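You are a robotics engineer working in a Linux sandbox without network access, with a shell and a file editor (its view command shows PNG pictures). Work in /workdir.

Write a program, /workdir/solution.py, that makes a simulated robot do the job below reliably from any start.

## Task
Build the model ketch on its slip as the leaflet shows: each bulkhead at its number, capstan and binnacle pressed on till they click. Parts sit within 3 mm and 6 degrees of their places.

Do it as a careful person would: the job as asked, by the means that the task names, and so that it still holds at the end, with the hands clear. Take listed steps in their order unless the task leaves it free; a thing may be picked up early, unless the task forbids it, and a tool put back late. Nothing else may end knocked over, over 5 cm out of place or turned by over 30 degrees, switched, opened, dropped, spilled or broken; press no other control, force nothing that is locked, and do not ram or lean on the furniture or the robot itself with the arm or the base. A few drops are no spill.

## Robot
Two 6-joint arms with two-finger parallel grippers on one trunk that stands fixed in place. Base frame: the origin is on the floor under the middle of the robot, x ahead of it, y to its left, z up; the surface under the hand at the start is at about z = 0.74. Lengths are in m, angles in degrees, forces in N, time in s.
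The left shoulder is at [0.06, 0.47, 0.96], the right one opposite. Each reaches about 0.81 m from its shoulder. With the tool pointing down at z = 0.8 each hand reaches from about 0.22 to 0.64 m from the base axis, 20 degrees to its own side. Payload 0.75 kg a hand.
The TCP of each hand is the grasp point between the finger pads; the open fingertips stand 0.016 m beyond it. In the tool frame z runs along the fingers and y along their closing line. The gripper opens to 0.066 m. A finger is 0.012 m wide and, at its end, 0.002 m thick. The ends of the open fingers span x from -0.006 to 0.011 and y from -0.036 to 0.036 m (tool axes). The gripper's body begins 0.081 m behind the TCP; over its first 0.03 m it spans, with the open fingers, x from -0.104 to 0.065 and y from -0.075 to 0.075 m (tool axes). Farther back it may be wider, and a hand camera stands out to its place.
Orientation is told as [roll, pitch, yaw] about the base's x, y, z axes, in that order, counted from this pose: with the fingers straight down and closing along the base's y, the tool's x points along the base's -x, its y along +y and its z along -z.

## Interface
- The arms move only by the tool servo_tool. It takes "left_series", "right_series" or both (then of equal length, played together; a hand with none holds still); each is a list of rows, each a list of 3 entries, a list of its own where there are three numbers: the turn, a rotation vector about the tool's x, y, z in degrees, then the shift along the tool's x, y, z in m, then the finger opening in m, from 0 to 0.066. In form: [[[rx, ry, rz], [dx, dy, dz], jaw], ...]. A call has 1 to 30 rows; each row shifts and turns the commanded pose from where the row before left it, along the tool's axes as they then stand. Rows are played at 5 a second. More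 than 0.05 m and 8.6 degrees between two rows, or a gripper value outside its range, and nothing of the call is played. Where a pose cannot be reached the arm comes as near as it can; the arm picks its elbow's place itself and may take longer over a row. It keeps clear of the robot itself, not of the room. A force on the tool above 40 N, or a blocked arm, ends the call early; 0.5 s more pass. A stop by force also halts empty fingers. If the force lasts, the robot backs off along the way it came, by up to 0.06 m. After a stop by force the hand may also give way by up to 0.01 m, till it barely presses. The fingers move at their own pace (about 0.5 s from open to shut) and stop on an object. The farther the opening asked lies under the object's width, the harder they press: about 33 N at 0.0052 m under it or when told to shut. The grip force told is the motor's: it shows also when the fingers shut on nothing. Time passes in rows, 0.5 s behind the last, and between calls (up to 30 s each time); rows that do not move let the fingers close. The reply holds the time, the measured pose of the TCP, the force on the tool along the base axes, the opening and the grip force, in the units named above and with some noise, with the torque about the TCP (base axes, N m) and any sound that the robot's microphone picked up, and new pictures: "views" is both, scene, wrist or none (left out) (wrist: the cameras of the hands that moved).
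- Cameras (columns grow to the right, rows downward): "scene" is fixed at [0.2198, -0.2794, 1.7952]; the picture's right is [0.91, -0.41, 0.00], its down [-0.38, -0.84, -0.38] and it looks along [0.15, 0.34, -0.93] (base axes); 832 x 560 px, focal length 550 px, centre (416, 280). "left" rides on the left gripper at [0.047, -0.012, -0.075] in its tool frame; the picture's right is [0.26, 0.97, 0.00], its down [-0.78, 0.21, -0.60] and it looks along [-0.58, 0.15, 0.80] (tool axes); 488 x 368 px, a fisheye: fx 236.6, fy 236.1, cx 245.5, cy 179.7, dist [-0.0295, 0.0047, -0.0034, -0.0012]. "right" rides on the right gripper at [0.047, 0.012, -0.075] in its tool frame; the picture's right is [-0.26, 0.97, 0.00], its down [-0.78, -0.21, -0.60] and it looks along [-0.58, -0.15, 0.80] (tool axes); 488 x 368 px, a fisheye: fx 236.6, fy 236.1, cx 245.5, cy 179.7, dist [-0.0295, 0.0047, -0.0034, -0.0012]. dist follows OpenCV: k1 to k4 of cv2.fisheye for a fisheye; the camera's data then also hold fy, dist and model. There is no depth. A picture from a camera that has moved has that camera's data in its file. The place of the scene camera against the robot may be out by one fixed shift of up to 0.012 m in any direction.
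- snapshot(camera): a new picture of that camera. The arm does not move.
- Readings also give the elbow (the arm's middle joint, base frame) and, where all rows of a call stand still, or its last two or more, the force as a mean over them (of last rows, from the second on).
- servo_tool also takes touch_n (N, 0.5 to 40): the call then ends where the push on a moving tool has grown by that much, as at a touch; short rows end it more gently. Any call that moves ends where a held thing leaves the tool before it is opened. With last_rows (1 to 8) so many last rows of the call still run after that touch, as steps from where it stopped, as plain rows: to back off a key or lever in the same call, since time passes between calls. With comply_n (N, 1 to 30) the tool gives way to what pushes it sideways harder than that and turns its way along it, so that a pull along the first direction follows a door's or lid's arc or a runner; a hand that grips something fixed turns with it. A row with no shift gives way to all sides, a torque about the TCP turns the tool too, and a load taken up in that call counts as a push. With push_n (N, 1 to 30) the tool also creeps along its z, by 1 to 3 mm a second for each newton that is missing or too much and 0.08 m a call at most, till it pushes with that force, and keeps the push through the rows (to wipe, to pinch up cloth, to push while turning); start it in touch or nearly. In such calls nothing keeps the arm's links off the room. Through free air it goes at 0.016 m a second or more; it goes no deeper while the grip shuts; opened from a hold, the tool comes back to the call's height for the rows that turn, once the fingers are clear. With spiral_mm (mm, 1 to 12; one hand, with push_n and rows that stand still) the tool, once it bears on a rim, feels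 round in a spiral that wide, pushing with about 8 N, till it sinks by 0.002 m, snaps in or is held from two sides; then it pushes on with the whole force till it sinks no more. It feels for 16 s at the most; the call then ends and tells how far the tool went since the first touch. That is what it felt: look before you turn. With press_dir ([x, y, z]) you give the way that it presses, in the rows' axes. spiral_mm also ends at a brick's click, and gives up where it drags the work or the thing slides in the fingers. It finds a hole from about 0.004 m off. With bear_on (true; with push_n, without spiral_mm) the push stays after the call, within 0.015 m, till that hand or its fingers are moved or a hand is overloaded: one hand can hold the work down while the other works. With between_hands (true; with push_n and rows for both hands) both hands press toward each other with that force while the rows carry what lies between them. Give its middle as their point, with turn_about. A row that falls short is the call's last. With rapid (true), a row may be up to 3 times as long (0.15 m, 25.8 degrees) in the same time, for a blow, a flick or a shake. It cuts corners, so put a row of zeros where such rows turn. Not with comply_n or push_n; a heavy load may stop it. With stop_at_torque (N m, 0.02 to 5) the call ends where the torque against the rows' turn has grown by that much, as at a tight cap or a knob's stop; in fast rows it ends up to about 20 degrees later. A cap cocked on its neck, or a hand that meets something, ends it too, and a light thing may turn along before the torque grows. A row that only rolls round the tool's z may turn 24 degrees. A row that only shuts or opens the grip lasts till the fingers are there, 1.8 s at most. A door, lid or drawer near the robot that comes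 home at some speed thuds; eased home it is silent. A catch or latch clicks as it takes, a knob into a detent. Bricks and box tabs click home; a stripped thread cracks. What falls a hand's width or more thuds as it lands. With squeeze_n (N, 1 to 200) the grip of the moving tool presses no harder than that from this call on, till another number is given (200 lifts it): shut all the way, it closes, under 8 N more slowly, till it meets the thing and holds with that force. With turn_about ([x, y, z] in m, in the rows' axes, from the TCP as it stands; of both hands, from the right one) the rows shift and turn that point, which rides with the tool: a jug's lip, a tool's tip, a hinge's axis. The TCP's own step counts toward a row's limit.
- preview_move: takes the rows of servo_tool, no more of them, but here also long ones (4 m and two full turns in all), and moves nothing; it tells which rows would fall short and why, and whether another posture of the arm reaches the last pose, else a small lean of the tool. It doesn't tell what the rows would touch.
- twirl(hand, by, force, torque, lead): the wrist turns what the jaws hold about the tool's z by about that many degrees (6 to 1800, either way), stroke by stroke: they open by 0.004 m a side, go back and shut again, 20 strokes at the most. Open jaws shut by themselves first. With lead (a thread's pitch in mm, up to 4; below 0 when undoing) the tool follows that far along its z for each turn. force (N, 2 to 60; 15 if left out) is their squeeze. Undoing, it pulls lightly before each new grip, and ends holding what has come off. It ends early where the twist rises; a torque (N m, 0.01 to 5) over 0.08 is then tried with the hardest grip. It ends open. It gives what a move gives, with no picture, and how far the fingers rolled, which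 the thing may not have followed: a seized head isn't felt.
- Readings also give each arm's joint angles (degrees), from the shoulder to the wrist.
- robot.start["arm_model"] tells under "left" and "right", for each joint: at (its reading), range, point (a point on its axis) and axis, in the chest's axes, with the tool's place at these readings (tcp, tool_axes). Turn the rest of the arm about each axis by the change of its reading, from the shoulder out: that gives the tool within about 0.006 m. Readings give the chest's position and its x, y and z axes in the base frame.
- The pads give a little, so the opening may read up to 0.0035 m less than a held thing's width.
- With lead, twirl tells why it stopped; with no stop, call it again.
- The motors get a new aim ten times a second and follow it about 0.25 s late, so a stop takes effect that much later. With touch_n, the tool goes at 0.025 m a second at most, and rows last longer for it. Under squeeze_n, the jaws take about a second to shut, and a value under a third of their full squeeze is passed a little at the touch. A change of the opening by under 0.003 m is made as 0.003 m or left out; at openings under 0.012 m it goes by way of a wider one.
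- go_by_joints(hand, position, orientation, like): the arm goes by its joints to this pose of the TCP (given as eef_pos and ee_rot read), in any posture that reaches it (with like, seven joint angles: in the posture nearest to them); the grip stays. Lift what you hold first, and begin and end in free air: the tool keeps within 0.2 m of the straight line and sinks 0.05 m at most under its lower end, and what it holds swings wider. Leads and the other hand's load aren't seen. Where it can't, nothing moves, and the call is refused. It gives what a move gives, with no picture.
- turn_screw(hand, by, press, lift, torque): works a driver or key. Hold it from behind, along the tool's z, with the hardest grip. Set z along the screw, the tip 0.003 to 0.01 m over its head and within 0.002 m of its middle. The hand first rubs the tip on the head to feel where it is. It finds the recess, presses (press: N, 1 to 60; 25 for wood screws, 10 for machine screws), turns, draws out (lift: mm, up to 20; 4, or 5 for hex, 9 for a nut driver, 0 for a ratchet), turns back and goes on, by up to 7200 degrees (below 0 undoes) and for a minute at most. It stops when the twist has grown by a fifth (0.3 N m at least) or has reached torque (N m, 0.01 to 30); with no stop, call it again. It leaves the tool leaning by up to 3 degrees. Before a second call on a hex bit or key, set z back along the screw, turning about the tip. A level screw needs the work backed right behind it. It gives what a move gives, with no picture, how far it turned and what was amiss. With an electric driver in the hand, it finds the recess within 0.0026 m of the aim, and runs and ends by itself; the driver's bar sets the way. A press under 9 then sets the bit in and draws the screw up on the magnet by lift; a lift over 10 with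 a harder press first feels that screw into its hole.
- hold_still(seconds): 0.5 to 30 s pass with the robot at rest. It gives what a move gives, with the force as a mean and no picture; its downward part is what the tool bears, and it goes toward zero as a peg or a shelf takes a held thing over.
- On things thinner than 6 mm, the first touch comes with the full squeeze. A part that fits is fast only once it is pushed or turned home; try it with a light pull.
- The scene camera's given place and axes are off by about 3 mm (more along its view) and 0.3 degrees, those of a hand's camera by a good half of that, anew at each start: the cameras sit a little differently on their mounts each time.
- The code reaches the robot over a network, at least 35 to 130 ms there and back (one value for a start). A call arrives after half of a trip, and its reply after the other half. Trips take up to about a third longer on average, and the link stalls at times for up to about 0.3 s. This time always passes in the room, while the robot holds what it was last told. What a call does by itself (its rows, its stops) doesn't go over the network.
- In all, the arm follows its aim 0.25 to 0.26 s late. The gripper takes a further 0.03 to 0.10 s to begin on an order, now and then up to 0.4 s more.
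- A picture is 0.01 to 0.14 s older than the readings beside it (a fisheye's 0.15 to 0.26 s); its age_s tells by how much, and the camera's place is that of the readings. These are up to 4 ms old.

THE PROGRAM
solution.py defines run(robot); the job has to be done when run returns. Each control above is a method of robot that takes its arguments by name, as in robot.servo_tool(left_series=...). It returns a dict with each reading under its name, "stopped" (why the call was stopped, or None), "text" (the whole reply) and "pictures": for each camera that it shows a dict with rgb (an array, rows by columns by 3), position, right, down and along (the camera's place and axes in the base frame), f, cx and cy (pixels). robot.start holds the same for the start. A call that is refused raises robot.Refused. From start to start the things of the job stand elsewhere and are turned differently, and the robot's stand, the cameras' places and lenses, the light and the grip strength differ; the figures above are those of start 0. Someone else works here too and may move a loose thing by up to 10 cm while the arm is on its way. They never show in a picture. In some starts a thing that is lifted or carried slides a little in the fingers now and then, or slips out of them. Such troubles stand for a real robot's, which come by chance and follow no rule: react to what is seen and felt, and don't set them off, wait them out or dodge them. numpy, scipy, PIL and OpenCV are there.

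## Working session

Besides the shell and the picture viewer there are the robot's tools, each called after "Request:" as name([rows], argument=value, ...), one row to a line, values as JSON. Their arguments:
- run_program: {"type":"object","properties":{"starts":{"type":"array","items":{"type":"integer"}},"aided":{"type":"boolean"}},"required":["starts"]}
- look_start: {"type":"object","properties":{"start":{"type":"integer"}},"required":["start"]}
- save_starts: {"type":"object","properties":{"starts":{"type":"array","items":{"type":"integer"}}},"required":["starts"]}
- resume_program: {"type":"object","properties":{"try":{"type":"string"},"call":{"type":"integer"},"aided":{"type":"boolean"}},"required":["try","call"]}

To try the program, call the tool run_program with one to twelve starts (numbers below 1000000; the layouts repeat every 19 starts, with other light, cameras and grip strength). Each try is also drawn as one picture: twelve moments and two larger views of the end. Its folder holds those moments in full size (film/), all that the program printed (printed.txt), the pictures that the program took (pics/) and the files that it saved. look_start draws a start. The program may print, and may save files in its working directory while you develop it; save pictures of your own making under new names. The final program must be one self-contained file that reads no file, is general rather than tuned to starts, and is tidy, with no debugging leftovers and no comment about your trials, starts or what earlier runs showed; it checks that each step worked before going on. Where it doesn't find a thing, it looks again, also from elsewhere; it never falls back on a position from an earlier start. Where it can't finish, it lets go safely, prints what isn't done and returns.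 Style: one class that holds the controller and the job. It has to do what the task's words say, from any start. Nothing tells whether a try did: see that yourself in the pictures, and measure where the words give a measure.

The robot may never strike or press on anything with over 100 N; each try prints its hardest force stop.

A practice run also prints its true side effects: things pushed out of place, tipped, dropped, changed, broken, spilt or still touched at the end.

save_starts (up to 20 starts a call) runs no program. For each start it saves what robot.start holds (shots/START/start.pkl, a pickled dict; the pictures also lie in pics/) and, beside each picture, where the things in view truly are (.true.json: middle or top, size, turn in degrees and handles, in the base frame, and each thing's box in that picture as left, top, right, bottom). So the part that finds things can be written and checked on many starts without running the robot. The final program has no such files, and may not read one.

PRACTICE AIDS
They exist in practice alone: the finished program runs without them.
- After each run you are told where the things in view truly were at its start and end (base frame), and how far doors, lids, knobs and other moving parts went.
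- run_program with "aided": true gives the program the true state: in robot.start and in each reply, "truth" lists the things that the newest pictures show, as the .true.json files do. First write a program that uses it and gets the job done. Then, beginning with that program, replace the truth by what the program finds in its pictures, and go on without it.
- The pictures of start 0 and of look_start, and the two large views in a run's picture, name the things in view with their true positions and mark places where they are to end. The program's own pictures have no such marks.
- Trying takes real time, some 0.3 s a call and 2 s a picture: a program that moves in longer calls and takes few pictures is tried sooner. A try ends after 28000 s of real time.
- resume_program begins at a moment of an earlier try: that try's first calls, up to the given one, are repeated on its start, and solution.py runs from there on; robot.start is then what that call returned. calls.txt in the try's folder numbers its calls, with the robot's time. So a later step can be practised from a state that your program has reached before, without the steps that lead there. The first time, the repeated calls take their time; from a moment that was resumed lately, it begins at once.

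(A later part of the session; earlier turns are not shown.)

```bash
cd /workdir && cat src/geo.py src/fit.py src/arm.py
```

```text
from functools import lru_cache
from types import SimpleNamespace as Record

import cv2
import numpy as np
from scipy.spatial import ConvexHull
from scipy.spatial.transform import Rotation

MM = 1e-3
DEG = np.pi / 180
X, Y, Z = np.eye(3)


# ---------------------------------------------------------------- poses

def unit(v):
    v = np.asarray(v, float)
    return v / np.maximum(np.linalg.norm(v, axis=-1, keepdims=True), 1e-12)


def turn(vector):
    """Rotation matrix of a rotation vector."""
    return cv2.Rodrigues(np.asarray(vector, float).reshape(3, 1))[0]


def turn_of(matrix):
    """Rotation vector of a rotation matrix or pose."""
    return Rotation.from_matrix(matrix[:3, :3]).as_rotvec()


def pose(place=(0, 0, 0), axes=None):
    out = np.eye(4)
    out[:3, 3] = place
    if axes is not None:
        out[:3, :3] = axes
    return out


def flat_pose(x, y, z, yaw):
    return pose((x, y, z), turn(Z * yaw))


def inverse(T):
    return pose(-T[:3, :3].T @ T[:3, 3], T[:3, :3].T)


def apply(T, points):
    return np.asarray(points) @ T[:3, :3].T + T[:3, 3]


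def shifted(T, shift):
    return pose(T[:3, 3] + shift, T[:3, :3])


def nudged(T, step):
    """The pose shifted by step[:3] and turned about its own origin by step[3:], in the outer axes."""
    return pose(T[:3, 3] + step[:3], turn(step[3:]) @ T[:3, :3])


def difference(A, B):
    """The step that nudges pose B to pose A."""
    return np.r_[A[:3, 3] - B[:3, 3], turn_of(A[:3, :3] @ B[:3, :3].T)]


def yaw_of(T):
    return np.arctan2(T[1, 0], T[0, 0])


def wrap(angle):
    return (angle + np.pi) % (2 * np.pi) - np.pi


def cheapest(costs, further):
    """The index of the lowest cost and that cost, given further costs that are only worked out where they matter."""
    found, best = None, np.inf
    for flat in np.argsort(costs, axis=None):
        index = np.unravel_index(flat, costs.shape)
        if costs[index] >= best:
            break
        total = costs[index] + further(*index)
        if total < best:
            found, best = index, total
    return found, best


# ---------------------------------------------------------------- shapes
# A shape is a list of edges (two ends, the normals of the two faces, sharp or not) to be matched with pictures,
# and a list of convex blocks that hide what lies behind them. Sizes are given in mm.

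def block(points):
    points = np.asarray(points, float) * MM
    planes = ConvexHull(points).equations
    planes = planes[np.unique(planes.round(5), axis=0, return_index=True)[1]]
    centre = (points.min(0) + points.max(0)) / 2
    return Record(corners=points, normals=planes[:, :3], offsets=planes[:, 3], centre=centre,
                  radius=np.linalg.norm(points - centre, axis=1).max())


def piece(a, b, n1, n2, sharp, blocks=()):
    count = len(a)
    wide = [np.broadcast_to(np.asarray(v, float), (count, 3)) for v in (a, b, n1, n2)]
    return Record(a=wide[0] * MM, b=wide[1] * MM, n1=wide[2], n2=wide[3],
                  sharp=np.broadcast_to(sharp, count), blocks=list(blocks))


def join(*pieces):
    arrays = {key: np.concatenate([getattr(p, key) for p in pieces]) for key in ('a', 'b', 'n1', 'n2', 'sharp')}
    return Record(**arrays, blocks=[b for p in pieces for b in p.blocks])


def prism(outline, low, high, axes=(X, Y, Z), parts=None):
    """An outline in the plane of the first two axes, drawn out along the third; parts are convex outlines that fill it."""
    outline = np.asarray(outline, float)
    ahead = np.roll(outline, -1, 0) - outline
    sense = np.sign(np.sum(outline[:, 0] * ahead[:, 1] - outline[:, 1] * ahead[:, 0]))
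    u, v, w = axes
    side = unit(sense * (np.outer(ahead[:, 1], u) - np.outer(ahead[:, 0], v)))
    ring = np.outer(outline[:, 0], u) + np.outer(outline[:, 1], v)
    foot, top, before = ring + low * w, ring + high * w, np.roll(side, 1, 0)
    blocks = [block([x * u + y * v + z * w for x, y in part for z in (low, high)]) for part in parts or [outline]]
    return join(piece(foot, np.roll(foot, -1, 0), side, -w, True, blocks),
                piece(top, np.roll(top, -1, 0), side, w, True),
                piece(foot, top, side, before, np.sum(side * before, 1) < 0.5))


def rectangle(x0, x1, y0, y1):
    return [(x0, y0), (x1, y0), (x1, y1), (x0, y1)]


def box(x0, x1, y0, y1, z0, z1):
    return prism(rectangle(x0, x1, y0, y1), z0, z1)


def circle(x, y, radius, count=16):
    angle = np.arange(count) * 2 * np.pi / count
    return np.c_[x + radius * np.cos(angle), y + radius * np.sin(angle)]


def mark(outline, level, axes=(X, Y, Z)):
    """An outline on a face whose normal is the third axis."""
    outline = np.asarray(outline, float)
    ring = np.outer(outline[:, 0], axes[0]) + np.outer(outline[:, 1], axes[1]) + level * axes[2]
    return piece(ring, np.roll(ring, -1, 0), axes[2], axes[2], True)


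def loft(rings, convex=False):
    """A closed body through rings of equally many points, each running counter-clockwise, from the bottom up."""
    rings = np.asarray(rings, float)
    ahead = np.roll(rings, -1, 1)
    faces = unit(np.cross(ahead[1:] - rings[:-1], rings[1:] - ahead[:-1]))
    cap = np.broadcast_to(Z, (1,) + faces.shape[1:])
    below, above, before = np.r_[-cap, faces], np.r_[faces, cap], np.roll(faces, 1, 1)
    bands = [rings] if convex else [rings[i:i + 2] for i in range(len(rings) - 1)]
    blocks = [block(band.reshape(-1, 3)) for band in bands if np.ptp(band[..., 2]) > 0.01]
    rows = [v.reshape(-1, 3) for v in (rings, ahead, below, above, rings[:-1], rings[1:], faces, before)]
    return join(piece(*rows[:4], np.sum(rows[2] * rows[3], 1) < 0.5, blocks),
                piece(*rows[4:], np.sum(rows[6] * rows[7], 1) < 0.5))


def lathe(profile, x=0.0, y=0.0, count=24, convex=False):
    """A turned body from (radius, height) pairs."""
    return loft([np.c_[circle(x, y, r, count), np.full(count, z)] for r, z in profile], convex)


def screen(points):
    """A convex block that only hides things."""
    none = np.zeros((0, 3))
    return piece(none, none, none, none, False, [block(points)])


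def hidden(shape, eye, points, slack=0.7 * MM):
    """Which points the shape hides from the eye, all in the shape's frame."""
    rays = points - eye
    length = np.linalg.norm(rays, axis=1)
    rays = rays / length[:, None]
    out = np.zeros(len(points), bool)
    for b in shape.blocks:
        to_centre = b.centre - eye
        along = rays @ to_centre
        near = np.flatnonzero(~out & (to_centre @ to_centre - along ** 2 < b.radius ** 2) & (along - b.radius < length))
        if len(near):
            slope = rays[near] @ b.normals.T
            with np.errstate(divide='ignore', invalid='ignore'):
                reach = -(b.normals @ eye + b.offsets + 0.08 * MM) / slope
            enter = np.where(slope < 0, reach, 0).max(1)
            leave = np.where(slope >= 0, reach, np.inf).min(1)
            out[near] = (enter < leave) & (enter < length[near] - slack)
    return out


def solid(blocks, step=4 * MM):
    """Convex blocks made ready for measuring gaps: their planes, and points along their edges."""
    points = [b.corners for b in blocks]
    for b in blocks:
        hull = ConvexHull(b.corners)
        normals = hull.equations[:, :3]
        face, k = np.nonzero(np.sum(normals[:, None] * normals[hull.neighbors], 2) < 0.9999)
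        for p, q in zip(b.corners[hull.simplices[face, k - 1]], b.corners[hull.simplices[face, k - 2]]):
            points.append(np.linspace(p, q, min(int(np.linalg.norm(q - p) / step), 100) + 2))
    points = np.concatenate(points)
    low, high = points.min(0), points.max(0)
    points = points[np.unique(np.round(points / min(0.6 * step, 3 * MM)), axis=0, return_index=True)[1]]
    return Record(points=points, low=low, high=high, centre=(low + high) / 2, radius=np.linalg.norm(high - low) / 2,
                  normals=np.concatenate([b.normals for b in blocks]), offsets=np.concatenate([b.offsets for b in blocks]),
                  starts=np.cumsum([0] + [len(b.offsets) for b in blocks[:-1]]))


def clearance(bodies, obstacles, enough, least=-np.inf):
    """The smallest gap between two lists of (solid, pose), up to enough; it gives up at a gap under least."""
    gap = enough
    centres = np.array([apply(B, b.centre) for b, B in obstacles])
    radii = np.array([b.radius for b, _ in obstacles])
    for a, A in bodies:
        for k in np.flatnonzero(np.linalg.norm(centres - apply(A, a.centre), axis=1) < radii + a.radius + gap):
            b, B = obstacles[k]
            for body, other, T in ((b, a, inverse(B) @ A), (a, b, inverse(A) @ B)):
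                points, reach = apply(T, other.points), max(gap, 0)
                points = points[((points > body.low - reach) & (points < body.high + reach)).all(1)]
                if not len(points):
                    continue
                heights = body.normals @ points.T + body.offsets[:, None]
                gap = min(gap, np.maximum.reduceat(heights, body.starts).min())
                if gap < least:
                    return gap
    return gap


# ---------------------------------------------------------------- pictures

def make_view(picture):
    """A picture with its camera, ready for measuring."""
    axes = Rotation.from_matrix(np.column_stack([picture[k] for k in ('right', 'down', 'along')])).as_matrix()
    rgb = np.ascontiguousarray(picture['rgb'])
    fisheye = picture.get('model') == 'fisheye'
    return Record(rgb=rgb, smooth=cv2.GaussianBlur(rgb.astype(np.float32), (0, 0), 0.6), fisheye=fisheye,
                  focal=np.array([picture['f'], picture.get('fy', picture['f'])], float),
                  centre=np.array([picture['cx'], picture['cy']], float) - 0.5,
                  dist=np.asarray(picture['dist'], float) if fisheye else None,
                  told=pose(picture['position'], axes), pose=pose(picture['position'], axes), screens=[], maps={})


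def bend(view, angle):
    k, a2 = view.dist, angle * angle
    return angle * (1 + a2 * (k[0] + a2 * (k[1] + a2 * (k[2] + a2 * k[3]))))


def project(view, points):
    points = (points - view.pose[:3, 3]) @ view.pose[:3, :3]
    if not view.fisheye:
        return points[..., :2] / np.maximum(points[..., 2:], 1e-3) * view.focal + view.centre
    radius = np.maximum(np.linalg.norm(points[..., :2], axis=-1, keepdims=True), 1e-9)
    angle = np.minimum(np.arctan2(radius, points[..., 2:]), 1.4)
    return points[..., :2] / radius * bend(view, angle) * view.focal + view.centre


def pixel_rays(view, pixels):
    """The lines of sight of pixels."""
    flat = (pixels - view.centre) / view.focal
    radius = np.maximum(np.linalg.norm(flat, axis=-1, keepdims=True), 1e-9)
    angle = np.arctan(radius)
    for _ in range(6 * view.fisheye):
        angle = np.minimum(angle * radius / bend(view, angle), 1.4)
    return np.concatenate([flat / radius * np.sin(angle), np.cos(angle)], -1) @ view.pose[:3, :3].T


def in_picture(view, pixels, margin=4):
    height, width = view.rgb.shape[:2]
    inside = (pixels >= margin).all(-1) & (pixels[..., 0] < width - margin) & (pixels[..., 1] < height - margin)
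    if view.fisheye:
        inside &= np.linalg.norm(pixels - view.centre, axis=-1) < 0.485 * width - margin
    return inside


def sample(image, pixels):
    """The image's values at pixels, of any array shape."""
    flat = np.asarray(pixels, np.float32).reshape(-1, 2)
    count = len(flat)
    grid = np.pad(flat, ((0, 1024 - count % 1024), (0, 0))).reshape(-1, 1024, 2)
    values = cv2.remap(image, grid, None, cv2.INTER_LINEAR, borderMode=cv2.BORDER_REPLICATE)
    return values.reshape((-1,) + image.shape[2:])[:count].reshape(np.shape(pixels)[:-1] + image.shape[2:])


def in_sight(view, points, others=()):
    """Which points neither the hands nor the others hide."""
    free = np.ones(len(points), bool)
    for other, place in list(others) + view.screens:
        back = inverse(place)
        free[free] = ~hidden(other, apply(back, view.pose[:3, 3]), apply(back, points[free]))
    return free


def edge_points(view, shape, T, others=(), spacing=4.0, apart=2.2):
    """Points on the edges of a shape that the camera sees past the others, which are given as (shape, pose)."""
    eye = apply(inverse(T), view.pose[:3, 3])
    sight = unit(eye - (shape.a + shape.b) / 2)
    f1, f2 = np.sum(shape.n1 * sight, 1), np.sum(shape.n2 * sight, 1)
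    edges = np.flatnonzero(np.where(shape.sharp, np.maximum(f1, f2) > 0.03, f1 * f2 < 0))
    a, b = shape.a[edges], shape.b[edges]
    ra, rb = unit(a - eye), unit(b - eye)
    size = np.arccos(np.clip(np.sum(ra * rb, 1), -1, 1)) * view.focal[0] / spacing
    count = np.diff(np.r_[0, np.round(np.cumsum(size))]).astype(int)
    which = np.repeat(np.arange(len(edges)), count)
    share = (np.arange(len(which)) - np.repeat(np.cumsum(count) - count, count) + 0.5) / count[which]
    da, db = np.linalg.norm(a - eye, axis=1)[which], np.linalg.norm(b - eye, axis=1)[which]
    share = share * da / (share * da + (1 - share) * db)
    points = a[which] + share[:, None] * (b - a)[which]
    ahead = unit(b - a)[which]
    seen = apply(T, points)
    pixels = project(view, seen)
    keep = np.flatnonzero(in_picture(view, pixels))
    keep = keep[~hidden(shape, eye, points[keep])]
    tangent = unit(project(view, apply(T, points[keep] + 0.1 * MM * ahead[keep])) - pixels[keep])
    normal = np.c_[-tangent[:, 1], tangent[:, 0]]
    free = in_sight(view, seen[keep], others)
    keep, tangent, normal = keep[free], tangent[free], normal[free]
    gap = pixels[keep][None] - pixels[keep][:, None]
    across, along = np.abs(np.einsum('ijk,ik->ij', gap, normal)), np.abs(np.einsum('ijk,ik->ij', gap, tangent))
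    crowded = ((across < apart) & (across > 0.3 + 0.25 * along) & (along < 0.6 * spacing)).any(1)
    keep, normal = keep[~crowded], normal[~crowded]
    return Record(points=points[keep], pixels=pixels[keep], normal=normal, edge=edges[which[keep]], share=share[keep])


def edge_profiles(view, pixels, normal, reach):
    """How fast the colour changes across an edge, in steps of half a pixel to either side of it."""
    offsets = np.arange(-reach - 1, reach + 1.01, 0.5)
    tangent = np.c_[normal[:, 1], -normal[:, 0]]
    line = pixels[:, None] + offsets[None, :, None] * normal[:, None]
    colour = sum(sample(view.smooth, line + side * tangent[:, None]) for side in (-1.0, 0.0, 1.0)) / 3
    return offsets[1:-1], np.linalg.norm(colour[:, 2:] - colour[:, :-2], axis=-1)


def find_edges(view, pixels, normal, reach):
    """The offset to the likeliest edge along each normal, and a weight for it (0 where there is none)."""
    offsets, slope = edge_profiles(view, pixels, normal, reach)
    mid, left, right = slope[:, 1:-1], slope[:, :-2], slope[:, 2:]
    offsets = offsets[1:-1]
    peak = (mid >= left) & (mid > right) & (mid > 4)
    merit = peak * mid / (mid + 15) * np.exp(-0.5 * (offsets / (0.6 * reach)) ** 2)
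    rows, best = np.arange(len(pixels)), merit.argmax(1)
    m, l, r = mid[rows, best], left[rows, best], right[rows, best]
    offset = offsets[best] + 0.25 * (l - r) / np.minimum(l + r - 2 * m, -1e-6)
    found = peak[rows, best]
    return np.where(found, offset, 0), found * m * m / (m * m + 150)


# ---------------------------------------------------------------- fitting shapes to pictures

def edge_rows(view, T, points, normal):
    """How far edge points move along their normals (pixels) as the pose is nudged."""
    seen = apply(T, points)
    moves = project(view, seen[:, None] + 1e-5 * np.eye(3)) - project(view, seen)[:, None]
    gradient = np.sum(moves * normal[:, None], 2) / 1e-5
    return np.c_[gradient, np.cross(seen - T[:3, 3], gradient)]


def fit_shape(views, shape, T, spread, others=(), reaches=(5, 3, 2), prior=None, spacing=4.0):
    """Pull a shape's pose onto the pictures' edges; share tells how many of its edge points found one.

    spread (6 x k) holds the steps by which the prior pose may be off, as columns of one standard deviation."""
    prior = T if prior is None else prior
    amount = np.linalg.lstsq(spread, difference(T, prior), rcond=None)[0]
    T = nudged(prior, spread @ amount)
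    for reach in reaches:
        found = [edge_points(view, shape, T, others, spacing, min(2.2, 0.55 * spacing)) for view in views]
        if sum(len(edges.points) for edges in found) < 8:
            return Record(pose=T, share=0.0, count=0, merit=0.0, cov=spread @ spread.T)
        for view, edges in zip(views, found):
            offset, edges.strength = find_edges(view, edges.pixels, edges.normal, reach)
            edges.goal = edges.pixels + offset[:, None] * edges.normal
        strength = np.concatenate([edges.strength for edges in found])
        for scale in np.array([0.5, 0.3, 0.2, 0.2]) * reach:
            miss = np.concatenate([np.sum((edges.goal - project(view, apply(T, edges.points))) * edges.normal, 1)
                                   for view, edges in zip(views, found)])
            rows = np.concatenate([edge_rows(view, T, edges.points, edges.normal) for view, edges in zip(views, found)]) @ spread
            weight = strength / (1 + (miss / scale) ** 2) ** 2 * spacing / 4
            information = rows.T @ (rows * weight[:, None]) + np.eye(len(amount))
            amount = amount + np.linalg.solve(information, rows.T @ (weight * miss) - amount)
            T = nudged(prior, spread @ amount)
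    agree = (strength > 0.2) * np.exp(-0.5 * (miss / 0.7) ** 2)
    return Record(pose=T, share=agree.mean(), count=len(miss), merit=agree.sum() / (len(miss) + 10),
                  cov=spread @ np.linalg.inv(information) @ spread.T)


def edge_maps(view, width):
    """For eight directions, how strong an edge lies near each pixel."""
    if width in view.maps:
        return view.maps[width]
    gx, gy = (cv2.Sobel(view.smooth, cv2.CV_32F, *d) / 8 for d in ((1, 0), (0, 1)))
    xx, xy, yy = (gx * gx).sum(2), (gx * gy).sum(2), (gy * gy).sum(2)
    size = np.sqrt(xx + yy)
    twice = np.arctan2(2 * xy, xx - yy)
    maps = []
    for k in range(8):
        strong = (size / (size + 12) * np.maximum(np.cos(twice - k * np.pi / 4), 0) ** 2).astype(np.float32)
        maps.append(cv2.GaussianBlur(strong, (0, 0), width) - cv2.GaussianBlur(strong, (0, 0), 4 * width))
    return view.maps.setdefault(width, np.array(maps))


def edge_scores(view, maps, seen, normal):
    """Mean edge strength for each candidate; seen is candidates x points x 3."""
    pixels = project(view, seen)
    column, row = np.moveaxis(np.round(pixels).astype(int), -1, 0)
    direction = np.round(np.arctan2(normal[:, 1], normal[:, 0]) * 8 / np.pi).astype(int) % 8
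    values = maps[direction, np.clip(row, 0, maps.shape[1] - 1), np.clip(column, 0, maps.shape[2] - 1)]
    return (values * in_picture(view, pixels)).mean(1)


def seek_shape(view, shape, T, spread, others=(), tries=4, spacing=4.0, draws=3000):
    """Fit a shape whose pose may be off by many pixels."""
    edges = edge_points(view, shape, T, others, spacing)
    starts = [T]
    if len(edges.points) >= 8:
        pick = np.linspace(0, len(edges.points) - 1, min(len(edges.points), 160)).astype(int)
        arms, normal = edges.points[pick] @ T[:3, :3].T, edges.normal[pick]
        rows = edge_rows(view, T, edges.points[pick], normal) @ spread
        metric = rows.T @ rows / len(rows)
        random = np.random.default_rng(0)
        amounts = random.normal(size=(draws, spread.shape[1])) * 1.3
        for width in (3.0, 2.0, 1.3):
            steps = amounts @ spread.T
            seen = np.einsum('kij,nj->kni', Rotation.from_rotvec(steps[:, 3:]).as_matrix(), arms)
            score = edge_scores(view, edge_maps(view, width), seen + T[:3, 3] + steps[:, None, :3], normal)
            ranked = amounts[np.argsort(-score * np.exp(-0.02 * np.sum(amounts ** 2, 1)))]
            best = []
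            while len(ranked) and len(best) < (tries if width < 1.5 else 12):
                best.append(ranked[0])
                gap = ranked - ranked[0]
                ranked = ranked[np.sum(gap @ metric * gap, 1) > 2 * width ** 2]
            near = np.linalg.cholesky(np.linalg.inv(metric / (0.45 * width) ** 2 + 2 * np.eye(len(metric))))
            amounts = np.repeat(best, draws // 24, 0)
            amounts = np.r_[best, amounts + random.normal(size=amounts.shape) @ near.T]
        starts += [nudged(T, spread @ amount) for amount in best]
    fits = [fit_shape([view], shape, start, spread, others, (4, 2.5), T, 1.5 * spacing) for start in starts]
    return fit_shape([view], shape, max(fits, key=lambda f: f.merit).pose, spread, others, (3, 2, 2), T, spacing)


def swing(T, pivot, shift, angle):
    """The spread of a pose that may shift and may turn about a pivot; the columns are steps for nudged()."""
    arm = T[:3, 3] - pivot
    columns = [np.r_[s * axis, 0, 0, 0] for s, axis in zip(np.broadcast_to(shift, 3), (X, Y, Z)) if s]
    columns += [np.r_[np.cross(axis, arm), axis] * a for a, axis in zip(np.broadcast_to(angle, 3), (X, Y, Z)) if a]
    return np.array(columns).T


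def match_shape(view, shape, T, spread, others=()):
    """Fit a shape, with as wide a search as the spread of its pose calls for."""
    arms = (shape.a[::max(1, len(shape.a) // 40)]) @ T[:3, :3].T
    pixels = project(view, arms + T[:3, 3])
    inside = in_picture(view, pixels, -30)
    if not inside.any():
        return Record(pose=T, share=0.0, count=0, merit=0.0, cov=spread @ spread.T)
    moved = [project(view, arms + T[:3, 3] + step[:3] + np.cross(step[3:], arms)) - pixels for step in spread.T]
    doubt = np.sqrt(np.square(moved).sum((0, 2)))[inside].mean()
    spacing = np.clip(np.ptp(pixels[inside], axis=0).max() / 30, 2.0, 4.0)
    if doubt > 1.6:
        return seek_shape(view, shape, T, spread, others, spacing=spacing, draws=3000 if doubt > 5 else 720)
    return fit_shape([view], shape, T, spread, others, (4, 2.5, 2), spacing=spacing)


# ---------------------------------------------------------------- arms
# Six joints, counted as on the right arm. Lengths of the hand's parts are in mm, h running back from the TCP.

JOINT_AXES = (Z, Y, Y, Z, Y, Z)
LINKS = np.array([(0, 0, 0), (0.05955, 0, 0.3), (0, 0, 0.3), (0, 0, 0), (0, 0, 0), (0, 0, 0.1997)])
JOINT_LOW, JOINT_HIGH = np.array([(-120, -50, 27, -150, 14, -168), (120, 68, 150, 150, 120, 168)]) * DEG
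REST = np.array([0, -32, 120, 0, 85, 0]) * DEG
WIDEST = 0.066
FINGERTIP = 17 * MM
FINGERS_DOWN = np.diag([-1.0, 1.0, -1.0])


def arm_frames(shoulder, q):
    """A point on each joint's axis, the axes, and the poses of the forearm and the tool."""
    place, axes, links = shoulder, np.eye(3), []
    for angle, axis, link in zip(q, JOINT_AXES, LINKS):
        axes = axes @ turn(axis * angle)
        links.append(pose(place, axes))
        place = place + axes @ link
    return Record(points=np.array([T[:3, 3] for T in links]), forearm=links[3], tool=pose(place, axes),
                  axes=np.array([T[:3, :3] @ axis for T, axis in zip(links, JOINT_AXES)]))


def solve_joints(shoulder, tools):
    """The joint angles for poses of the tool, elbow up; the arm is stretched toward a pose that is too far."""
    x, y, z = np.moveaxis(tools[..., :3, 3] - tools[..., :3, :3] @ LINKS[5] - shoulder, -1, 0)
    upper, fore, crook = np.linalg.norm(LINKS[1]), LINKS[2, 2], np.arctan2(LINKS[1, 0], LINKS[1, 2])
    span = np.clip(np.sqrt(x * x + y * y + z * z), 0.05, upper + fore - 1e-6)
    waist = np.arctan2(y, x)
    lean = np.arctan2(np.hypot(x, y), z) - crook - np.arccos((upper ** 2 + span ** 2 - fore ** 2) / (2 * upper * span))
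    elbow = crook + np.arccos((span ** 2 - upper ** 2 - fore ** 2) / (2 * upper * fore))
    a, b, c = np.moveaxis(tools[..., :3, :3], (-2, -1), (0, 1))
    a, b = np.cos(waist) * a + np.sin(waist) * b, np.cos(waist) * b - np.sin(waist) * a
    a, c = np.cos(lean + elbow) * a - np.sin(lean + elbow) * c, np.cos(lean + elbow) * c + np.sin(lean + elbow) * a
    return np.stack([waist, lean, elbow, np.arctan2(b[2], a[2]), np.arccos(np.clip(c[2], -1, 1)),
                     np.arctan2(c[1], -c[0])], -1)


def joint_room(q):
    """How far the joints are from the ends of their working range."""
    return np.minimum(q - JOINT_LOW, JOINT_HIGH - q).min(-1)


def sweep(shoulder, q0, q1):
    """Roughly how far the hand's parts travel between two postures."""
    step = np.abs(q1 - q0)
    tools = [arm_frames(shoulder, q).tool[:3, 3] for q in (q0, (q0 + q1) / 2, q1)]
    return np.linalg.norm(np.diff(tools, axis=0), axis=1).sum() + 0.15 * np.linalg.norm(step)


def joint_leads(q):
    """How far the motors' aim has to lie beyond the joints for them to move down and up their range."""
    heavy = np.sin(max(q[1], 0))
    return (np.array([-0.12, -1.7 - 1.7 * heavy, -0.7, -0.15, -0.15, -0.15]) * DEG,
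            np.array([0.15, -0.05 - 0.4 * heavy, -0.05, 0.15, 0.15, 0.15]) * DEG)


def read_pose(place, angles):
    return pose(place, Rotation.from_euler('xyz', angles, degrees=True).as_matrix() @ FINGERS_DOWN)


def hand_blocks(opening):
    """Convex blocks that cover the fingers and the gripper's body, in the tool's frame."""
    def hull(*sections):
        return np.array([(x, y, -h) for h, xs, ys in sections for x in xs for y in ys], float)

    finger = [hull((-17.5, (-4, 7), (0, 2.5)), (0, (-10, 10), (0, 9.5)), (30, (-24, 15), (3, 25)), (46, (-29, 17), (5, 30))),
              hull((31, (10, 17), (4, 30)), (39, (10, 27), (4, 30)), (50, (10, 27), (4, 30)), (57, (10, 22), (4, 30))),
              hull((46, (-29, 22), (5, 31)), (76, (-21, 21), (5, 31)))]
    fingers = [(points + Y * opening / 2 / MM) * (1, side, 1) for points in finger for side in (-1, 1)]
    body = [hull((near, xs, (-half, half)), (far, xs, (-half, half))) for near, far, xs, half in (
        (71, 100, (-37, 25), 75), (68, 100, (25, 66), 36), (100, 135, (-37, 25), 37), (83, 130, (-104, -35), 25),
        (135, 230, (-35, 35), 35))]
    return fingers + body


JOINT_OFFSETS = np.array([1.2, 1.0, 1.0, 3.0, 2.0, 3.0]) * DEG
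JOINT_WOBBLE = np.array([0.06, 0.08, 0.1, 0.2, 0.2, 0.2]) * DEG
MODEL_ERROR = np.r_[np.full(3, 0.12 * MM), np.full(3, 0.08 * DEG)]


@lru_cache(maxsize=64)
def hand_screen(opening, own):
    """What a hand hides from its own camera, or with its forearm from another."""
    blocks = hand_blocks(opening)[:7] if own else hand_blocks(opening)
    margin = 1.5 if own else 3.0
    corners = margin * np.array([(x, y, z) for x in (-1, 1) for y in (-1, 1) for z in (-1, 1)])
    return join(*[screen((points[:, None] + corners).reshape(-1, 3)) for points in blocks])


def hand_solids():
    blocks = [block(points) for points in hand_blocks(0)]
    forearm = box(-36, 36, -36, 36, -330, 30).blocks
    return solid(blocks[0:6:2]), solid(blocks[1:6:2]), solid(blocks[6:], 8 * MM), solid(forearm, 12 * MM)


HAND = hand_solids()
STAND = solid(join(box(-230, 185, -610, 610, 700, 850), *[box(-60, 165, y - 105, y + 105, 850, 890) for y in (-470, 470)]).blocks, 12 * MM)


def hand_bodies(tool, opening):
    """The fingers and the gripper's body as (solid, pose)."""
    side = tool[:3, 1] * opening / 2
    return [(HAND[0], shifted(tool, -side)), (HAND[1], shifted(tool, side)), (HAND[2], tool)]
```

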